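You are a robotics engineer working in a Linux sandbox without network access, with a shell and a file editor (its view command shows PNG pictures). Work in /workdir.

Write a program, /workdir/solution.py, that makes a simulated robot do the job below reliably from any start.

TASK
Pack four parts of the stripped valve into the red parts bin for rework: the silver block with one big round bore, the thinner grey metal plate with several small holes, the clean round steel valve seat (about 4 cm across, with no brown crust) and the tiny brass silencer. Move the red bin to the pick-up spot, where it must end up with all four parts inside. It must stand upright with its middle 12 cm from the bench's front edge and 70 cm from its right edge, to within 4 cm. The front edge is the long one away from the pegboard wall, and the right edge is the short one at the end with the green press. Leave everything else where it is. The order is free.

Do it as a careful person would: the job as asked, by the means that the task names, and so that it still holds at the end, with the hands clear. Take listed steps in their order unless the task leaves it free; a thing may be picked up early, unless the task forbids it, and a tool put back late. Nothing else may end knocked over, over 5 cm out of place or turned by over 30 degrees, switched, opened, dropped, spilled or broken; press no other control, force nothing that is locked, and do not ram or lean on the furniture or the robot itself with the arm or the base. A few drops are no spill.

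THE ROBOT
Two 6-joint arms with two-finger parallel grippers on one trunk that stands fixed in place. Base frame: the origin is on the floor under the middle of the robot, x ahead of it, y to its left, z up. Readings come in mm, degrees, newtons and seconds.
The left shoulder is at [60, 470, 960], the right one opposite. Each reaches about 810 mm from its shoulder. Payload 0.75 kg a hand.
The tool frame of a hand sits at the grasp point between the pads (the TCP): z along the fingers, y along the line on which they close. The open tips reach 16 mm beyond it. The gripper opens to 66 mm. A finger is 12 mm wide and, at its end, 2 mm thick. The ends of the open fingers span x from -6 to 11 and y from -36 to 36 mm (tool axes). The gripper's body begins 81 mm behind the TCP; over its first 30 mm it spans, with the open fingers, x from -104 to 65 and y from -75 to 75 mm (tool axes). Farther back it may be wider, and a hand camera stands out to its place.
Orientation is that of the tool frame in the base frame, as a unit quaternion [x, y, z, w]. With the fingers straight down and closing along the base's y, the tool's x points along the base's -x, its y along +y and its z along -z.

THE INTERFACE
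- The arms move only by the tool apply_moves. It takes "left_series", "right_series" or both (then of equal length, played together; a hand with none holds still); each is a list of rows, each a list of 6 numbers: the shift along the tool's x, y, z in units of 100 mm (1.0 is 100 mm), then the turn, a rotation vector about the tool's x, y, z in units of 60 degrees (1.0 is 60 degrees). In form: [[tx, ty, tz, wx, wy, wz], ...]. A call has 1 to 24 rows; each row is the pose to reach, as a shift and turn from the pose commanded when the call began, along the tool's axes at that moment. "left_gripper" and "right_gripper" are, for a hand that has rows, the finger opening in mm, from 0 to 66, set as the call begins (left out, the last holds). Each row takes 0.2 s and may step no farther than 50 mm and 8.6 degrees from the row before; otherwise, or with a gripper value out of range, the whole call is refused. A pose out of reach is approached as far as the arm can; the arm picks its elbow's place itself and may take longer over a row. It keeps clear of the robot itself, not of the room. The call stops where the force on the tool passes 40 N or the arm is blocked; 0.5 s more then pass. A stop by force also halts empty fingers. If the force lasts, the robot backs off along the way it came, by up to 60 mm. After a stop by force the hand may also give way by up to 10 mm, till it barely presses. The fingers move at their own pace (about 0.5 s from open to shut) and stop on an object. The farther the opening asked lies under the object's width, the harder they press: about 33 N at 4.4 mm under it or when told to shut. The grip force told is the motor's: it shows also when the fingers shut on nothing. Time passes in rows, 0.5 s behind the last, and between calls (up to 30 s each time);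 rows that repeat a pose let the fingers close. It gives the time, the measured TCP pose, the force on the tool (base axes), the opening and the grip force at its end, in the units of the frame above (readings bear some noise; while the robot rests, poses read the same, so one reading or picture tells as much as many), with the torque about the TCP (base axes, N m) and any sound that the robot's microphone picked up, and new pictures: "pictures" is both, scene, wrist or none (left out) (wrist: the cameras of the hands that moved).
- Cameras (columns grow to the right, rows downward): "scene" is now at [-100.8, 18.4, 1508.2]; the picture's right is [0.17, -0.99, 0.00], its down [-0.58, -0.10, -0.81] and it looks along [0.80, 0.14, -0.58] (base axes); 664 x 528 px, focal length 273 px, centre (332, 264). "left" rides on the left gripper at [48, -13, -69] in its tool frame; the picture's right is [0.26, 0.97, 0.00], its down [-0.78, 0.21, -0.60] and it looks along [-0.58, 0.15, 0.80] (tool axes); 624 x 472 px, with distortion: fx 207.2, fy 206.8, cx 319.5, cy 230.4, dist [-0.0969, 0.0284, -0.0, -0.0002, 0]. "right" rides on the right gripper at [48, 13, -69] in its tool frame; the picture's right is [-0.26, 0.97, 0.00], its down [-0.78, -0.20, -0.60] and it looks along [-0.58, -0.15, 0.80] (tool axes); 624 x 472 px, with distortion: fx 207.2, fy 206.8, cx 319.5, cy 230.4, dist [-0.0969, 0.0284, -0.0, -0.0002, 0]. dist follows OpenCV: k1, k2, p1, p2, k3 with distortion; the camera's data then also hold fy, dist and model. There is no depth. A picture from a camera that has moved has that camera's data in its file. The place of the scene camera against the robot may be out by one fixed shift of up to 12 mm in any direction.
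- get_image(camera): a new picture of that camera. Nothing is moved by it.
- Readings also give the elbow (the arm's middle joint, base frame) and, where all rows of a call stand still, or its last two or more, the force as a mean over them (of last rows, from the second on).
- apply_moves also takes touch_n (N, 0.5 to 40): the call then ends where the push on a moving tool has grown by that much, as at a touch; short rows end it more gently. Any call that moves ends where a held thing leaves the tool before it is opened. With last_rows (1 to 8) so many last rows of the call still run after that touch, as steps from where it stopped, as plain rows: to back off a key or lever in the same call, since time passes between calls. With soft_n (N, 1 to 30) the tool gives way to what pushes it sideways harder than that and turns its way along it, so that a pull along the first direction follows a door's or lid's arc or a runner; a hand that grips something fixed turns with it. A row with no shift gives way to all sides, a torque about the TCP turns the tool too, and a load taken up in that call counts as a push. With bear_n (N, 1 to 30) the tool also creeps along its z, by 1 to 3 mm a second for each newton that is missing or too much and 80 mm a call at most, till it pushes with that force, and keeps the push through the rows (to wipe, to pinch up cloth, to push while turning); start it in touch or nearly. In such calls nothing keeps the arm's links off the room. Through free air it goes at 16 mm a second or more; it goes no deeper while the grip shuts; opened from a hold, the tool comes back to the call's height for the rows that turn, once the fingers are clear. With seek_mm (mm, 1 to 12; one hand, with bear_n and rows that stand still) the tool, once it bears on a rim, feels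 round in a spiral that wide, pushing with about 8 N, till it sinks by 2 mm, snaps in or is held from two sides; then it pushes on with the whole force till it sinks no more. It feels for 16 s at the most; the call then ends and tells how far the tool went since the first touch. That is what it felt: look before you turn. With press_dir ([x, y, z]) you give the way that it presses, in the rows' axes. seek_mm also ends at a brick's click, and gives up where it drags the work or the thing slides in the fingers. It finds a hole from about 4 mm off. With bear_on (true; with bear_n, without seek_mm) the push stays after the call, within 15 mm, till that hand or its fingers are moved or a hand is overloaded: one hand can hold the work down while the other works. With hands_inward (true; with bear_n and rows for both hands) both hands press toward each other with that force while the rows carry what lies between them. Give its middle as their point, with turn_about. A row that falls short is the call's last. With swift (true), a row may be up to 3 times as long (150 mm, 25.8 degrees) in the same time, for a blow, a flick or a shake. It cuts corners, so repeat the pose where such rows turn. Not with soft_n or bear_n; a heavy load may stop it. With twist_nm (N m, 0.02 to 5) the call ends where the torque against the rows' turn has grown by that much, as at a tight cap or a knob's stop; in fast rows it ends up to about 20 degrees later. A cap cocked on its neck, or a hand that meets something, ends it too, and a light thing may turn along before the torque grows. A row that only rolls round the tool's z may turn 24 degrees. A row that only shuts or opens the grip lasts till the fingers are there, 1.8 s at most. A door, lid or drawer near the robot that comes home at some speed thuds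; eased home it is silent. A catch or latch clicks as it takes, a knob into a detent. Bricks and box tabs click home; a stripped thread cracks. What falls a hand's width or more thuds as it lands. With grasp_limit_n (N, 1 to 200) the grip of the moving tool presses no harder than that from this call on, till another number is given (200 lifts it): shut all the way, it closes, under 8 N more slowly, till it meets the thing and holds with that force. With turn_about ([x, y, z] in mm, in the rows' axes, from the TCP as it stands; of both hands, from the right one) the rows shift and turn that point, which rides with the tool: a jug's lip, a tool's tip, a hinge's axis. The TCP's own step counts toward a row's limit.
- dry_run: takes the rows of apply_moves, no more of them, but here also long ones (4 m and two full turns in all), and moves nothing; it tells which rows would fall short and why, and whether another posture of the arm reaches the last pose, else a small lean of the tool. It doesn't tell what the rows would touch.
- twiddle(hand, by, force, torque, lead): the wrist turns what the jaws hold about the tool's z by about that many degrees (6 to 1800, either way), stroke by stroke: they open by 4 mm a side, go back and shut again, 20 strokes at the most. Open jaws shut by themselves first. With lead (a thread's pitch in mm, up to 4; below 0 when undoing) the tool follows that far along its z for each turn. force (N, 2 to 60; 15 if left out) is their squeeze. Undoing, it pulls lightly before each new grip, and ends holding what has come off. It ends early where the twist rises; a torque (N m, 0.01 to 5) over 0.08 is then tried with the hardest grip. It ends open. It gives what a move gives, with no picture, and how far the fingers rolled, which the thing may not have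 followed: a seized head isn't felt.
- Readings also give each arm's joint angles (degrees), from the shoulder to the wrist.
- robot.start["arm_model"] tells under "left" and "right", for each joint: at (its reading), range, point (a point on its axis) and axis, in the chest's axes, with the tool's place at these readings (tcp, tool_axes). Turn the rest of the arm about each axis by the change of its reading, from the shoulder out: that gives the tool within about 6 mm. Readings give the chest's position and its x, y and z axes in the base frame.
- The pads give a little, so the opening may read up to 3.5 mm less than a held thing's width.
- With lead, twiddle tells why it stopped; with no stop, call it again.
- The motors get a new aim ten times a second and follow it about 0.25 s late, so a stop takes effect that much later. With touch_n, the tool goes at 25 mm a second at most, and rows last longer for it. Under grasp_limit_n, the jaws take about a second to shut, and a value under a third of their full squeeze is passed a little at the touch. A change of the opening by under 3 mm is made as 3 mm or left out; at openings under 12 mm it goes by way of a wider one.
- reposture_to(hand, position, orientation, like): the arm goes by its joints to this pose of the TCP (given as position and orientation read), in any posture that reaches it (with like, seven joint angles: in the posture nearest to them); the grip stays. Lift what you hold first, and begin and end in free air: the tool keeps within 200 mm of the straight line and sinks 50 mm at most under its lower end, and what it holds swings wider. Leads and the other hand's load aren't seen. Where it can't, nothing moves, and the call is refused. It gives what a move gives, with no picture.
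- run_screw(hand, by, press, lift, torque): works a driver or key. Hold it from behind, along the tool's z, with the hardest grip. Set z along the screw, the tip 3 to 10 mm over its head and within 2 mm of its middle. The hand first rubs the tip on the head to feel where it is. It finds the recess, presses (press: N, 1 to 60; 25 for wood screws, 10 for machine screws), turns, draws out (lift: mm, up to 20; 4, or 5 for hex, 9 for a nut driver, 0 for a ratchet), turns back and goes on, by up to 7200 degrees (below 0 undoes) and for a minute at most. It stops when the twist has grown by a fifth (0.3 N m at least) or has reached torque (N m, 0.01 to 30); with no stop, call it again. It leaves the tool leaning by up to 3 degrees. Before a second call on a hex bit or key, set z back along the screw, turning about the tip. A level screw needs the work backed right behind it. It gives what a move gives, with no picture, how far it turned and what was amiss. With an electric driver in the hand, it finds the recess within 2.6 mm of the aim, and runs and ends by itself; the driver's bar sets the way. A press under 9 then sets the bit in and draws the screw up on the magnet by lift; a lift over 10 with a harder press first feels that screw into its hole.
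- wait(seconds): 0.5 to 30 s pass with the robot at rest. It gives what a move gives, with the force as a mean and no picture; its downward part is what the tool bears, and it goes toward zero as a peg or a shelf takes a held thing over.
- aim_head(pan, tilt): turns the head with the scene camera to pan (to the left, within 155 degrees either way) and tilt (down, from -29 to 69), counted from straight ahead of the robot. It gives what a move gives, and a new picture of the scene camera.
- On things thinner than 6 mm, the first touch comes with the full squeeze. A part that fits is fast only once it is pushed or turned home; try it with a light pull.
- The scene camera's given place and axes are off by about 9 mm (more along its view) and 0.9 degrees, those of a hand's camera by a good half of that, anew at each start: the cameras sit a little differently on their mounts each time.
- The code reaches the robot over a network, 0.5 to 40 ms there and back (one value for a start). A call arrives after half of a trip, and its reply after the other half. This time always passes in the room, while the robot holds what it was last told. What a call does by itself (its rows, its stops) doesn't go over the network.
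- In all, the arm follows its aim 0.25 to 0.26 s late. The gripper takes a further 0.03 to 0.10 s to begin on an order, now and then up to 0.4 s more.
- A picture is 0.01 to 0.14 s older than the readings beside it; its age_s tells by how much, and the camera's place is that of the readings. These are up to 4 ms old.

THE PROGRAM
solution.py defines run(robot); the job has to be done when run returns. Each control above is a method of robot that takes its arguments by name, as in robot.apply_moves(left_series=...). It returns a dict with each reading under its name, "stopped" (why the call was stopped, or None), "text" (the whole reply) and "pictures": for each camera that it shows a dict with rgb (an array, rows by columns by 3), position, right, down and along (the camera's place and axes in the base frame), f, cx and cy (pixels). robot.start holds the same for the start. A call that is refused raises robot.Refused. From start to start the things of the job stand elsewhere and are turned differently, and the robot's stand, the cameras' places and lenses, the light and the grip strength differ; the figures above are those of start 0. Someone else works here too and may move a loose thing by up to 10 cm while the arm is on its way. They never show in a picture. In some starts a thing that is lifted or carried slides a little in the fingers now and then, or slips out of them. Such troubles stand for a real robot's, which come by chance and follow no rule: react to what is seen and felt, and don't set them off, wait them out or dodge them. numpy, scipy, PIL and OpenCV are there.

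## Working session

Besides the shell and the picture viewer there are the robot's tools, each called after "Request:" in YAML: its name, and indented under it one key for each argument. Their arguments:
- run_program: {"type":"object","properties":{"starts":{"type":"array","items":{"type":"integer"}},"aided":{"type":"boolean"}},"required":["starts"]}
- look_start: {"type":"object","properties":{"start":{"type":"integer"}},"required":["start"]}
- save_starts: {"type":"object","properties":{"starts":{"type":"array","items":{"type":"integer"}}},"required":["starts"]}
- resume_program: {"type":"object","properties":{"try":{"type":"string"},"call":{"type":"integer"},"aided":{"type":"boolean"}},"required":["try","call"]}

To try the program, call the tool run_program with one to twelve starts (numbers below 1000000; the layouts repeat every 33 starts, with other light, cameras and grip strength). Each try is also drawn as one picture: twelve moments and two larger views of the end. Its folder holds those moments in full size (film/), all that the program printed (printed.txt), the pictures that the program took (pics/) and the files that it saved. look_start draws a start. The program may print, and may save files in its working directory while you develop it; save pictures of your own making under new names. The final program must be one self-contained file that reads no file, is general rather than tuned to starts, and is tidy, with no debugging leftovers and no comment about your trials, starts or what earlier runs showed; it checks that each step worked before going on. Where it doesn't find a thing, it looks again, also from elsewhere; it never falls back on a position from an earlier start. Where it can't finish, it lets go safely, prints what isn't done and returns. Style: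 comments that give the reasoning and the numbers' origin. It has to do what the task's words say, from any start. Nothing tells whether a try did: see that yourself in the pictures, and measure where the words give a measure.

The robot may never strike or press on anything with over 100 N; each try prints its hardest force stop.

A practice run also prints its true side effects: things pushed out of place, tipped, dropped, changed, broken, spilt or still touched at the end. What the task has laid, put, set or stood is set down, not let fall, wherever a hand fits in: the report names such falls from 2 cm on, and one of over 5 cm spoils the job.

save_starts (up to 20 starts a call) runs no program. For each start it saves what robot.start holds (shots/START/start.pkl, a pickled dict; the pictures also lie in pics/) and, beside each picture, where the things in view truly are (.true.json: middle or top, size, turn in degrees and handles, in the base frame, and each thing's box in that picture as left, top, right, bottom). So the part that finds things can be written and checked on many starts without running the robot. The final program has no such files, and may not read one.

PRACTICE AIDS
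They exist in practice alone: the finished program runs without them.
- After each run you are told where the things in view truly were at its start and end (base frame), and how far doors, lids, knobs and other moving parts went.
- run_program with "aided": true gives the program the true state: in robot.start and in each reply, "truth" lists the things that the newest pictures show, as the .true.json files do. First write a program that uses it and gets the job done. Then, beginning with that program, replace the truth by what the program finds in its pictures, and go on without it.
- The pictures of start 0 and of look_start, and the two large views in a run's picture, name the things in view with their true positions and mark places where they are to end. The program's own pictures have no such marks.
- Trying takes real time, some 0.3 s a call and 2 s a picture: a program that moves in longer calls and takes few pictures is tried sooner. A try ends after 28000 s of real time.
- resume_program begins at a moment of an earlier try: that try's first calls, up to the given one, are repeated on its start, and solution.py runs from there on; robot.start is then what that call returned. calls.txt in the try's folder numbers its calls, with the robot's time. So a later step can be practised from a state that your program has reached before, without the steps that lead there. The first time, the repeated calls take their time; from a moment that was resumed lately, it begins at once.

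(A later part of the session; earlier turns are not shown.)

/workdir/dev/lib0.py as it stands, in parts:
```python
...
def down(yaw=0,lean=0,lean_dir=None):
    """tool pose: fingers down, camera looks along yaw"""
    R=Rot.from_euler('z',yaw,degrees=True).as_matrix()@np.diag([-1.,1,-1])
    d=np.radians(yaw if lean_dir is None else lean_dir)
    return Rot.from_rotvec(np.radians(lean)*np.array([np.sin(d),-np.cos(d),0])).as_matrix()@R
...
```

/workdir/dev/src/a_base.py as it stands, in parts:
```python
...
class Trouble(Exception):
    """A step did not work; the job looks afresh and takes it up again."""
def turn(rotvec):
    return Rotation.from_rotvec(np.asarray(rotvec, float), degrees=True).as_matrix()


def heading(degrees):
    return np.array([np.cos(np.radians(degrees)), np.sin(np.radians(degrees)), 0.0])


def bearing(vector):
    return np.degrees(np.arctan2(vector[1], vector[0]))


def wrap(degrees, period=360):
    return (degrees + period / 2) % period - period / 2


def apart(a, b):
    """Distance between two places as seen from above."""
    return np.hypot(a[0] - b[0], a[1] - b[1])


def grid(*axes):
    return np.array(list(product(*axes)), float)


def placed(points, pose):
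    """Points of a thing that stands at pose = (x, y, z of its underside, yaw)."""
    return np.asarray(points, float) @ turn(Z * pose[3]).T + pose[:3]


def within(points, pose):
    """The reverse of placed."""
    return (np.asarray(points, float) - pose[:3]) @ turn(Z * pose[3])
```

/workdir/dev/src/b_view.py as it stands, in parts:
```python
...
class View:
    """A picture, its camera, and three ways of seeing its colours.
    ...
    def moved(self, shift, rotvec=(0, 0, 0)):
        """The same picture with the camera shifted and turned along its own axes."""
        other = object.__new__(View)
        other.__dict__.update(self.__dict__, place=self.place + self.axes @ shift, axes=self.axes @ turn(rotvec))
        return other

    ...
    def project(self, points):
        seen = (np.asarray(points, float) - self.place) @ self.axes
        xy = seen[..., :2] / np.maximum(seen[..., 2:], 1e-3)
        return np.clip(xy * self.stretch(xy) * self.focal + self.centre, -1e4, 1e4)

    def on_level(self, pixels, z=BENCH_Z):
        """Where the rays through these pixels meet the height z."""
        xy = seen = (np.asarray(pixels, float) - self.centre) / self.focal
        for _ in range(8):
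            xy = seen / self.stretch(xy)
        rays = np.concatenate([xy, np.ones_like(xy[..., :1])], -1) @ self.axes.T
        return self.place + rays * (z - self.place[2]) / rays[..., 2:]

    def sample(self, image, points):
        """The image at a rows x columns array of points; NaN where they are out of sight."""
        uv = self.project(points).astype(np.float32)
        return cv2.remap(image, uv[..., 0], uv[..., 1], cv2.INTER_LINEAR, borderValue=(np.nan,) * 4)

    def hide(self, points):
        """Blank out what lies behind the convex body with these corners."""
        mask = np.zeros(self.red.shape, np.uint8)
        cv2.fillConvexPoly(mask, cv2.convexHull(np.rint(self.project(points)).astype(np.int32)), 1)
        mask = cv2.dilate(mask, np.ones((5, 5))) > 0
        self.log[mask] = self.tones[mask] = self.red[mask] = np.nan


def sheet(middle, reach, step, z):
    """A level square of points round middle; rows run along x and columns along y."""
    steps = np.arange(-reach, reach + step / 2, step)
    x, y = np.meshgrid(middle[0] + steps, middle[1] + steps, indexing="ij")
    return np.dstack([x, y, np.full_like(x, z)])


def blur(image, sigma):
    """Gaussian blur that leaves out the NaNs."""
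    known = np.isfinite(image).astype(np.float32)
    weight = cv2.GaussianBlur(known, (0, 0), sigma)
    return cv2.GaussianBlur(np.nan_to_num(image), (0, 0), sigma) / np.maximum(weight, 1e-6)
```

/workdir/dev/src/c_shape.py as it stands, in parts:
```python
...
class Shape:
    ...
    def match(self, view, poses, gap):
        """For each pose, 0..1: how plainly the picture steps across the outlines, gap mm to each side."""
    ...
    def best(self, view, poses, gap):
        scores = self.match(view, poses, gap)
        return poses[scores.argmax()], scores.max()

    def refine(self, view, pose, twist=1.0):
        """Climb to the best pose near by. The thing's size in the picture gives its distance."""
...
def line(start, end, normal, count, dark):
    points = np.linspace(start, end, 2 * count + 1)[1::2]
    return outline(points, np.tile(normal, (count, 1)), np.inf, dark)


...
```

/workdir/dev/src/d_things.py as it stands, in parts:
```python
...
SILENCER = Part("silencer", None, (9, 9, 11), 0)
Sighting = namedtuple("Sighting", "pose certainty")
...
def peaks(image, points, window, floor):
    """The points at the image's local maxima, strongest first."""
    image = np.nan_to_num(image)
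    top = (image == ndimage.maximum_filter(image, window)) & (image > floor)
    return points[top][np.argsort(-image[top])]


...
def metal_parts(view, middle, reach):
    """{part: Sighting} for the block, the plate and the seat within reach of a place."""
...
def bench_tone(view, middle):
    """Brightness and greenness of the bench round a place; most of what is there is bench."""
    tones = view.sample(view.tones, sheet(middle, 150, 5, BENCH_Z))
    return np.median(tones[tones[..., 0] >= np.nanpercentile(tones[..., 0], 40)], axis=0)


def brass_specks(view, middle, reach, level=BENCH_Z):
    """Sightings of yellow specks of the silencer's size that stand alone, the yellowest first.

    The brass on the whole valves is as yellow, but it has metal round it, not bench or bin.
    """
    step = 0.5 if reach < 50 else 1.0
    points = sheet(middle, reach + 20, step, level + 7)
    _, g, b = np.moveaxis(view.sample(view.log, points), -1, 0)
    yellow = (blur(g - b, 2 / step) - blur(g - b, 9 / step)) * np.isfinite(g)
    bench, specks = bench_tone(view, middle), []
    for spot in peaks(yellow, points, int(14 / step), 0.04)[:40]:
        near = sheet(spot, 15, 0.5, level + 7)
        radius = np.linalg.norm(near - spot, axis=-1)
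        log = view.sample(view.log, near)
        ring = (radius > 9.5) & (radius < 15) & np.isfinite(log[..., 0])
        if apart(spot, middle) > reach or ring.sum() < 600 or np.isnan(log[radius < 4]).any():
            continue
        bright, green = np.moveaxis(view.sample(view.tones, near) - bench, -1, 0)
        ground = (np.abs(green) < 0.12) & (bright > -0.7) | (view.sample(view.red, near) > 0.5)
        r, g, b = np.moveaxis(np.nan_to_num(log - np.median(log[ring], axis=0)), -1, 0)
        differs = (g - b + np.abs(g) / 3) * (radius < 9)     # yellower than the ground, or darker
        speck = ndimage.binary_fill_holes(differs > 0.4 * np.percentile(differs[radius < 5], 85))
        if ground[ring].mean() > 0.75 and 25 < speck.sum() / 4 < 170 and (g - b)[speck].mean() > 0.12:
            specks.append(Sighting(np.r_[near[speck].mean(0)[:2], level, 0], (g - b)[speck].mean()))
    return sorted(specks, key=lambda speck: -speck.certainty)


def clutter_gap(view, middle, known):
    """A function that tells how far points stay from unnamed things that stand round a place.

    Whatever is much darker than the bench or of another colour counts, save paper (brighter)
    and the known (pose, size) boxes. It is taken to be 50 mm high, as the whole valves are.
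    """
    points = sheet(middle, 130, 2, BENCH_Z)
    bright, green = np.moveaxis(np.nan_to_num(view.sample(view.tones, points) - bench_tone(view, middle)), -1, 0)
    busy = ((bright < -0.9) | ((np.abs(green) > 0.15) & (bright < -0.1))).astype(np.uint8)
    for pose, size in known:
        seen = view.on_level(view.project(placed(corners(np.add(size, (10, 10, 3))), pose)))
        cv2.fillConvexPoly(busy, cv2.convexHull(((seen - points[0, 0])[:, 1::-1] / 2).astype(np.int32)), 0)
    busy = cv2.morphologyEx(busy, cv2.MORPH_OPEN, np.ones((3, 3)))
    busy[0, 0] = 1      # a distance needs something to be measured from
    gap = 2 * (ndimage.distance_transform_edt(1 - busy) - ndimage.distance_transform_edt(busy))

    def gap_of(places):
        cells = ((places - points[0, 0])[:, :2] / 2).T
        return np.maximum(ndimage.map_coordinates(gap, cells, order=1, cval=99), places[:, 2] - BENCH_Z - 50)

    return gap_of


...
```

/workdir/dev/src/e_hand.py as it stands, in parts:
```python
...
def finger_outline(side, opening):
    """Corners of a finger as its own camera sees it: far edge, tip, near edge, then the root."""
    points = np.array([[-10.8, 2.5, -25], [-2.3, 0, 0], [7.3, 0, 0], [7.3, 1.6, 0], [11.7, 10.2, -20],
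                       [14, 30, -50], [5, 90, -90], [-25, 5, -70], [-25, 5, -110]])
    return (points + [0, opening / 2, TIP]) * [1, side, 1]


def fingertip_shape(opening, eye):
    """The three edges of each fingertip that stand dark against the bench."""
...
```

View /workdir/v/a.png

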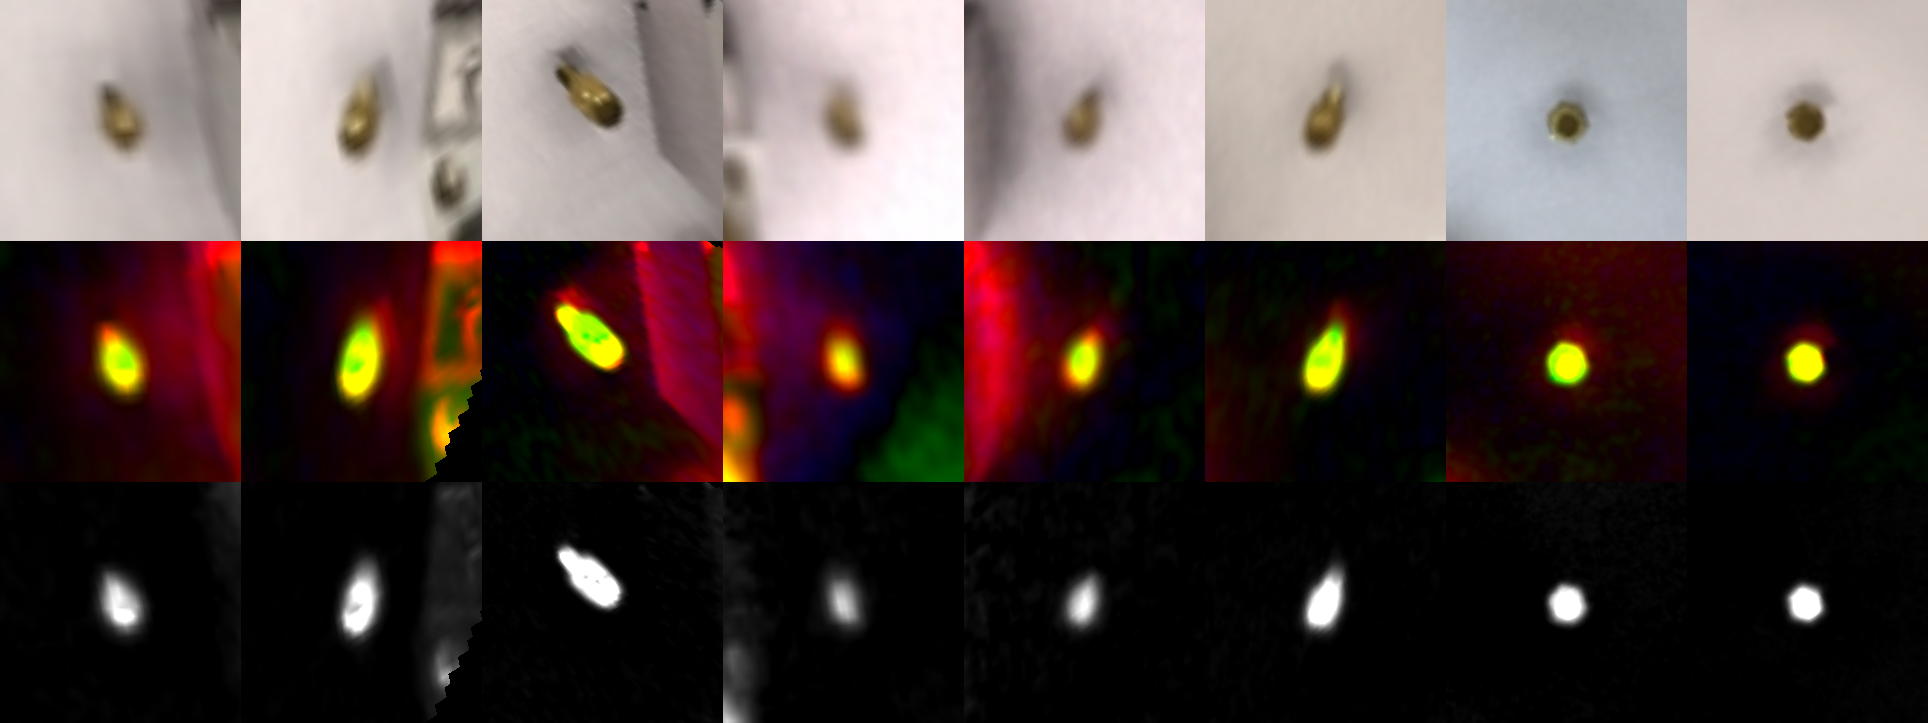

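```bash
cd /workdir/dev && python - <<'E'
s=open('src/d_things.py').read()
a=s.index('def brass_specks');b=s.index('def clutter_gap')
s=s[:a]+'''def brass_speck(view, middle, reach, level=BENCH_Z):
    """Sighting of the yellowest speck of the silencer's size that stands alone, or None.

    The brass on the whole valves is as yellow, but it has metal round it, not bench or bin.
    """
    height = level + SILENCER.size[2] / 2 + 0.5
    points = sheet(middle, reach + 20, 1, height)
    _, g, b = np.moveaxis(view.sample(view.log, points), -1, 0)
    bench, specks = bench_tone(view, middle), []
    for spot in peaks((blur(g - b, 2) - blur(g - b, 9)) * np.isfinite(g), points, 13, 0.04)[:40]:
        near = sheet(spot, 16, 0.5, height)
        radius = np.linalg.norm(near - spot, axis=-1)
        _, g, b = np.moveaxis(view.sample(view.log, near), -1, 0)
        ring = (radius > 10) & (radius < 16) & np.isfinite(g)
        if apart(spot, middle) > reach or ring.sum() < 500 or np.isnan(g[radius < 4]).any():
            continue
        bright, green = np.moveaxis(view.sample(view.tones, near) - bench, -1, 0)
        ground = (np.abs(green) < 0.12) & (bright > -0.8) | (view.sample(view.red, near) > 0.5)
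        yellow = np.nan_to_num(g - b - np.median((g - b)[ring]))
        islands, _ = ndimage.label(ndimage.binary_fill_holes(yellow > 0.4 * np.percentile(yellow[radius < 5], 85)))
        speck = islands == np.bincount(islands[radius < 3], minlength=2)[1:].argmax() + 1
        if (ground[ring].mean() > 0.75 and 25 < speck.sum() / 4 < 200 and radius[speck].max() < 15
                and yellow[speck].mean() > 0.14):
            specks.append(Sighting(np.r_[near[speck].mean(0)[:2], level, 0], yellow[speck].mean()))
    return max(specks, key=lambda speck: speck.certainty, default=None)


def parts_in(view, middle, reach, level=BENCH_Z):
    """{part: Sighting} for all four parts."""
    speck = brass_speck(view, middle, reach, level)
    return metal_parts(view, middle, reach) | ({SILENCER: speck} if speck else {})


'''+s[b:]
open('src/d_things.py','w').write(s)
E
cat > src/f_bench.py <<'E'

# ------------------------------------------------------------------ the bench

def find_edge(view, start, end, inward, nearest, farthest, contrast, swing, gap=4):
    """The strongest straight step up in brightness, nearest..farthest mm inward of a line.

    Its ends may swing by so many mm. Gives its ends, and its pixels to a fraction of a pixel.
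    """
    offsets = np.arange(nearest - swing - gap, farthest + swing + gap + 1.0)
    points = np.linspace(start, end, 70)[:, None] + offsets[:, None] * inward
    grey = view.sample(view.tones, points)[..., 0]
    votes = np.tanh(np.nan_to_num(np.roll(grey, -gap, 1) - np.roll(grey, gap, 1)) / contrast)
    slants = np.rint(np.outer(np.arange(-swing, swing + 1), np.linspace(-1, 1, 70))).astype(int)
    lines = slants[:, None] + np.arange(swing + gap, len(offsets) - swing - gap)[:, None]
    lines = lines.reshape(-1, 70)
    columns = lines[votes[np.arange(70), lines].sum(1).argmax()]
    found = []
    for row, column in enumerate(columns):
        rise = np.diff(grey[row, column - gap:column + gap + 1])
        if rise.sum() > contrast / 2:
            middles = points[row, column - gap:column + gap] + inward / 2
            found.append(np.average(middles, axis=0, weights=np.maximum(rise, 0) ** 2))
    return points[0, columns[0]], points[-1, columns[-1]], view.project(np.reshape(found, (-1, 3)))


class Bench:
    """The bench's front and right edges, and the head camera's true seat on its mount.

    That camera is off by about a degree, which is 40 mm at the far right edge. But the edges
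    must come out in the same place however the head is turned, and that tells the error.
    """

    def __init__(self, front_views, corner_views):
        lower, upper, right = [], [], []
        for view in corner_views + front_views:
            # From the floor inward come the top's front face, then the still brighter top itself.
            start, end, pixels = find_edge(view, (0, 550, BENCH_Z), (0, -850, BENCH_Z), X, 100, 430, 0.3, 60)
            lower.append((view, pixels))
            start, end, pixels = find_edge(view, start, end, X, 10, 40, 0.06, 6)
            upper.append((view, pixels))
            if view in corner_views:
                right.append((view, find_edge(view, end + 5 * X, end + 450 * X, Y, -450, 100, 0.2, 25, 8)[2]))

        def spans(x, edge, z, direction):
            return np.concatenate([v.moved(x[:3], x[3:6]).on_level(pixels, z) @ direction for v, pixels in edge])

        def errors(x):
            front, side, yaw, thickness = x[6:]
            return np.concatenate([spans(x, lower, BENCH_Z - thickness, heading(yaw)) - front,
                                   spans(x, upper, BENCH_Z, heading(yaw)) - front,
                                   (spans(x, right, BENCH_Z, heading(yaw + 90)) - side) / 2, x[:3] / 9])

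        if min(sum(len(pixels) for _, pixels in edge) for edge in (upper, right)) < 40:
            raise Trouble("the bench's edges are not in sight")
        x = np.zeros(6)
        x = np.r_[x, np.median(spans(x, upper, BENCH_Z, X)), np.median(spans(x, right, BENCH_Z, Y)), 0, 35]
        x = optimize.least_squares(errors, x, loss="cauchy", f_scale=0.7).x
        self.mount = x[:3], x[3:6]
        self.corner = np.r_[turn(Z * x[8])[:2, :2] @ x[6:8], BENCH_Z, x[8]]
        self.goal = self.at(120, 700)       # the pick-up spot, as the task gives it

    def at(self, from_front, from_right):
        return placed([from_front, from_right, 0], self.corner)

    def measure(self, points):
        """Distances from the front edge and from the right edge."""
        return within(points, self.corner)[..., :2]

E
cat > src/g_arm.py <<'E'

# ------------------------------------------------------------------ the arms

def attitude(yaw, lean=(0, 0, 0)):
    """Tool axes with the fingers down and the camera looking toward yaw, then turned by lean."""
    return turn(lean) @ turn(Z * yaw) @ np.diag([-1.0, 1, -1])


def yaw_and_lean(axes):
    """The reverse of attitude."""
    hinge = np.cross(-Z, axes[:, 2])
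    lean = hinge * np.degrees(np.arccos(min(-axes[2, 2], 1))) / max(np.linalg.norm(hinge), 1e-9)
    return bearing(turn(-lean) @ -axes[:, 0]), lean


def toward(direction, degrees):
    """The lean that swings the fingertips toward a bearing."""
    return degrees * heading(direction - 90)


class Link:
    """The robot with its newest readings."""

    def __init__(self, robot):
        self.robot, self.readings = robot, dict(robot.start)

    def call(self, control, **arguments):
        try:
            reply = getattr(self.robot, control)(**arguments)
        except self.robot.Refused as refusal:
            raise Trouble(f"{control} was refused: {refusal}")
        self.readings.update(reply)
        return reply


class Arm:
    # Lengths from robot.start["arm_model"]: the upper arm runs 300 mm up and 60 mm forward.
    UPPER, CRANK, FOREARM, HAND = np.hypot(300, 60), np.degrees(np.arctan2(60, 300)), 300.0, 199.7
    EASY_SPAN, FULL_SPAN = 586.0, 600.0     # shoulder to wrist; 606 mm is the arm stretched out
    # Friction leaves each joint up to this many degrees behind its command (measured by moving
    # to and fro), which is some 10 mm at the TCP. Commands are given that much ahead.
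    SLACK = np.array([0.17, 0.9, 0.5, 0.1, 0.3, 0.2])

    def __init__(self, link, side):
        self.link, self.side = link, side
        self.shoulder = np.array([60.0, 470.0 if side == "left" else -470.0, 960.0])
        self.lead = np.zeros(6)         # how far each joint's command is thought to be ahead, within SLACK
        self.camera_shift = np.zeros(3)
        self.load = None                # corners of a held part in the tool frame

    def reading(self, name):
        return self.link.readings[f"{self.side}_{name}"]

    @property
    def place(self):
        return np.array(self.reading("position"), float)

    @property
    def axes(self):
        return Rotation.from_quat(self.reading("orientation")).as_matrix()

    @property
    def opening(self):
        return self.reading("grip_width")

    def forward(self, joints):
        swing, shoulder, elbow = joints[:3]
        upper = turn(Z * swing) @ turn(Y * (shoulder + self.CRANK))
        fore = turn(Z * swing) @ turn(Y * (shoulder + elbow))
        axes = fore @ Rotation.from_euler("ZYZ", joints[3:], degrees=True).as_matrix()
        return self.shoulder + self.UPPER * upper[:, 2] + self.FOREARM * fore[:, 2] + self.HAND * axes[:, 2], axes

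    def wrist(self, place, axes):
        return place - self.HAND * axes[:, 2] - self.shoulder

    def inverse(self, place, axes):
        wrist = self.wrist(place, axes)
        a, b, span = self.UPPER, self.FOREARM, min(np.linalg.norm(wrist), 605)
        slant = np.degrees(np.arctan2(np.hypot(*wrist[:2]), wrist[2]))
        shoulder = slant - np.degrees(np.arccos((a * a + span * span - b * b) / (2 * a * span))) - self.CRANK
        elbow = 180 - np.degrees(np.arccos((a * a + b * b - span * span) / (2 * a * b))) + self.CRANK
        fore = turn(Z * bearing(wrist)) @ turn(Y * (shoulder + elbow))
        return np.r_[bearing(wrist), shoulder, elbow, Rotation.from_matrix(fore.T @ axes).as_euler("ZYZ", True)]

    def reaches(self, place, axes):
        """Within reach with some to spare, clear of the wrist's stops (175 degrees) and of its dead point."""
        if not 200 < np.linalg.norm(self.wrist(place, axes)) < self.EASY_SPAN:
            return False
        pitch, roll = self.inverse(place, axes)[4:]
        return 15 < pitch < 120 and abs(roll) < 165

    def outward(self, place):
        return bearing(place[:3] - self.shoulder)

    def drawn_in(self, place, axes):
        """The place, or where that is out of reach the nearest at its height."""
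        wrist = self.wrist(place, axes)
        excess = np.hypot(*wrist[:2]) - np.sqrt(self.FULL_SPAN ** 2 - wrist[2] ** 2)
        return place - max(excess, 0) * heading(bearing(wrist))

    def commands(self, place, axes, stride):
        """Joint commands along a straight line, with the friction made up for."""
        here, ends = self.place, []
        for p, a in ((here, self.axes), (place, axes)):
            yaw, lean = yaw_and_lean(a)
            ends.append(np.r_[p, self.outward(p) + wrap(yaw - self.outward(p)), lean])   # never past the roll's stop
        change = ends[1] - ends[0]
        count = int(max(np.linalg.norm(change[:3]) / stride, np.linalg.norm(change[3:]) / 7)) + 1
        joints, lead = self.inverse(here, self.axes), self.lead
        commands = [joints + lead]
        for point in np.linspace(*ends, count + 1)[1:]:
            a = attitude(point[3], point[4:])
            before, joints = joints, self.inverse(self.drawn_in(point[:3], a), a)
            lead = np.clip(lead + 15 * (joints - before), -self.SLACK, self.SLACK)
            # A row may step 50 mm and 8.6 degrees at the most.
            (p0, a0), (p1, a1) = self.forward(commands[-1]), self.forward(joints + lead)
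            angle = np.degrees(Rotation.from_matrix(a0.T @ a1).magnitude())
            rows = int(max(np.linalg.norm(p1 - p0) / (1.15 * stride), angle / 8)) + 1
            commands += list(np.linspace(commands[-1], joints + lead, rows + 1)[1:])
        return commands + commands[-1:]

    def follow(self, commands, **options):
        """Send joint commands as rows, 24 to a call; gives why the arm stopped short, or None."""
        for first in range(1, len(commands), 24):
            origin, frame = self.forward(commands[first - 1])
            rows = [np.r_[(place - origin) @ frame / 100, Rotation.from_matrix(frame.T @ axes).as_rotvec(True) / 60]
                    for place, axes in map(self.forward, commands[first:first + 24])]
            stopped = self.link.call("apply_moves", pictures="none", **options,
                                     **{f"{self.side}_series": np.array(rows).tolist()})["stopped"]
            if stopped:
                self.lead = np.zeros(6)     # a stop sets the command back to where the tool is
                return stopped
        self.lead = np.clip(commands[-1] - self.inverse(self.place, self.axes), -self.SLACK, self.SLACK)

    def move(self, place, axes=None, to_within=8.0, stride=35):
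        """Go straight to a pose, and close in on it up to three more times."""
        axes = self.axes if axes is None else axes
        place = self.drawn_in(np.asarray(place, float), axes)
        for _ in range(4):
            stopped = self.follow(self.commands(place, axes, stride))
            if stopped:
                raise Trouble(stopped)
            if np.linalg.norm(self.place - place) < to_within:
                break

    def travel(self, place, axes, height, to_within=8.0):
        """Up to a height at which nothing is in the way, across, and down."""
        if apart(place, self.place) > 30 or np.abs(axes - self.axes).max() > 0.15:
            if self.place[2] < height - 10:
                self.move(np.r_[self.place[:2], height], to_within=15)
            if place[2] < height - 10:
                self.move(np.r_[place[:2], height], axes, to_within=15)
        self.move(place, axes, to_within)

    def touch(self, place, axes, early=6.0, beyond=14.0):
        """Creep on to place and a little beyond; gives how far short of it something was met.

        The force reading jumps by some newtons with the joints' friction, so 8 N is the least
        that means a touch, and a stop that comes early counts only if a second try ends there too.
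        """
        way = (place - self.place) / np.linalg.norm(place - self.place)
        for _ in range(4):
            before = self.place
            stopped = self.follow(self.commands(place + beyond * way, axes, 5), touch_n=8)
            short = (place - self.place) @ way
            if stopped and "as much as was asked" not in stopped:
                raise Trouble(stopped)
            if short < early or (self.place - before) @ way < 1.5:
                break
        return short

    def grip(self, opening):
        self.link.call("apply_moves", pictures="none", **{f"{self.side}_series": [[0] * 6] * 3,
                                                          f"{self.side}_gripper": float(min(opening, 66))})
        return self.opening

    def park(self):
        """Out to the arm's own side, 270 mm over the bench and out of the head's view."""
        out = np.sign(self.shoulder[1])
        self.travel(np.array([200, 680 * out, 1150.0]), attitude(50 * out), CLEAR_Z, to_within=30)

    def viewpoint(self, target, distance):
        """The pose that has target straight beyond the fingers, leaning no more than the reach asks."""
        for degrees in range(0, 61, 4):
            axes = attitude(self.outward(target), toward(self.outward(target), degrees))
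            place = target[:3] - distance * axes[:, 2]
            if np.linalg.norm(self.wrist(place, axes)) < self.EASY_SPAN:
                break
        return np.r_[place[:2], max(place[2], CLEAR_Z)], axes

    def picture(self):
        return View(self.link.call("get_image", camera=self.side)["pictures"][self.side])

    def look(self):
        """A view from the camera's true place, with the fingers and their load blanked out."""
        view = self.picture().moved(self.camera_shift)
        for body in [finger_outline(side, self.opening) for side in (-1, 1)] + [self.load] * (self.load is not None):
            view.hide(body @ self.axes.T + self.place)
        return view

    def calibrate(self):
        """Place the camera so that the fingertips lie where it shows them; tells if they were plain.

        Its given place is off by up to 15 mm. After this, a thing's offset from the fingertips
        comes out right however far the hand itself is from its reading.
        """
        view = self.picture()
        view.place, view.axes = (view.place - self.place) @ self.axes, self.axes.T @ view.axes
        tips, span = fingertip_shape(self.opening, view.place), np.arange(-18, 19, 2)
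        pose = tips.refine(view, tips.best(view, grid(span, span, span, [0]), 2)[0], twist=0)
        self.camera_shift = -pose[:3] @ view.axes
        return tips.match(view, pose[None], 0.7)[0] > 0.7

E
sed -i 's/^PAD_X = 2.0 .*/PAD_X = 2.0     # and their middle this far along the tool'"'"'s x\nCLEAR_Z = BENCH_Z + 150     # with the TCP this high, hand and load pass over the bin and the valves/' src/e_hand.py; head -12 src/e_hand.py
```

```text
# ------------------------------------------------------------------ the hand

TIP = 16.0      # the fingertips lie this far beyond the TCP
PAD_X = 2.0     # and their middle this far along the tool's x
CLEAR_Z = BENCH_Z + 150     # with the TCP this high, hand and load pass over the bin and the valves


def hand_points(opening):
    """Points round the hand, in the tool frame.

    Each finger widens like a pyramid from its 12 x 2 mm tip (measured in pictures);
```

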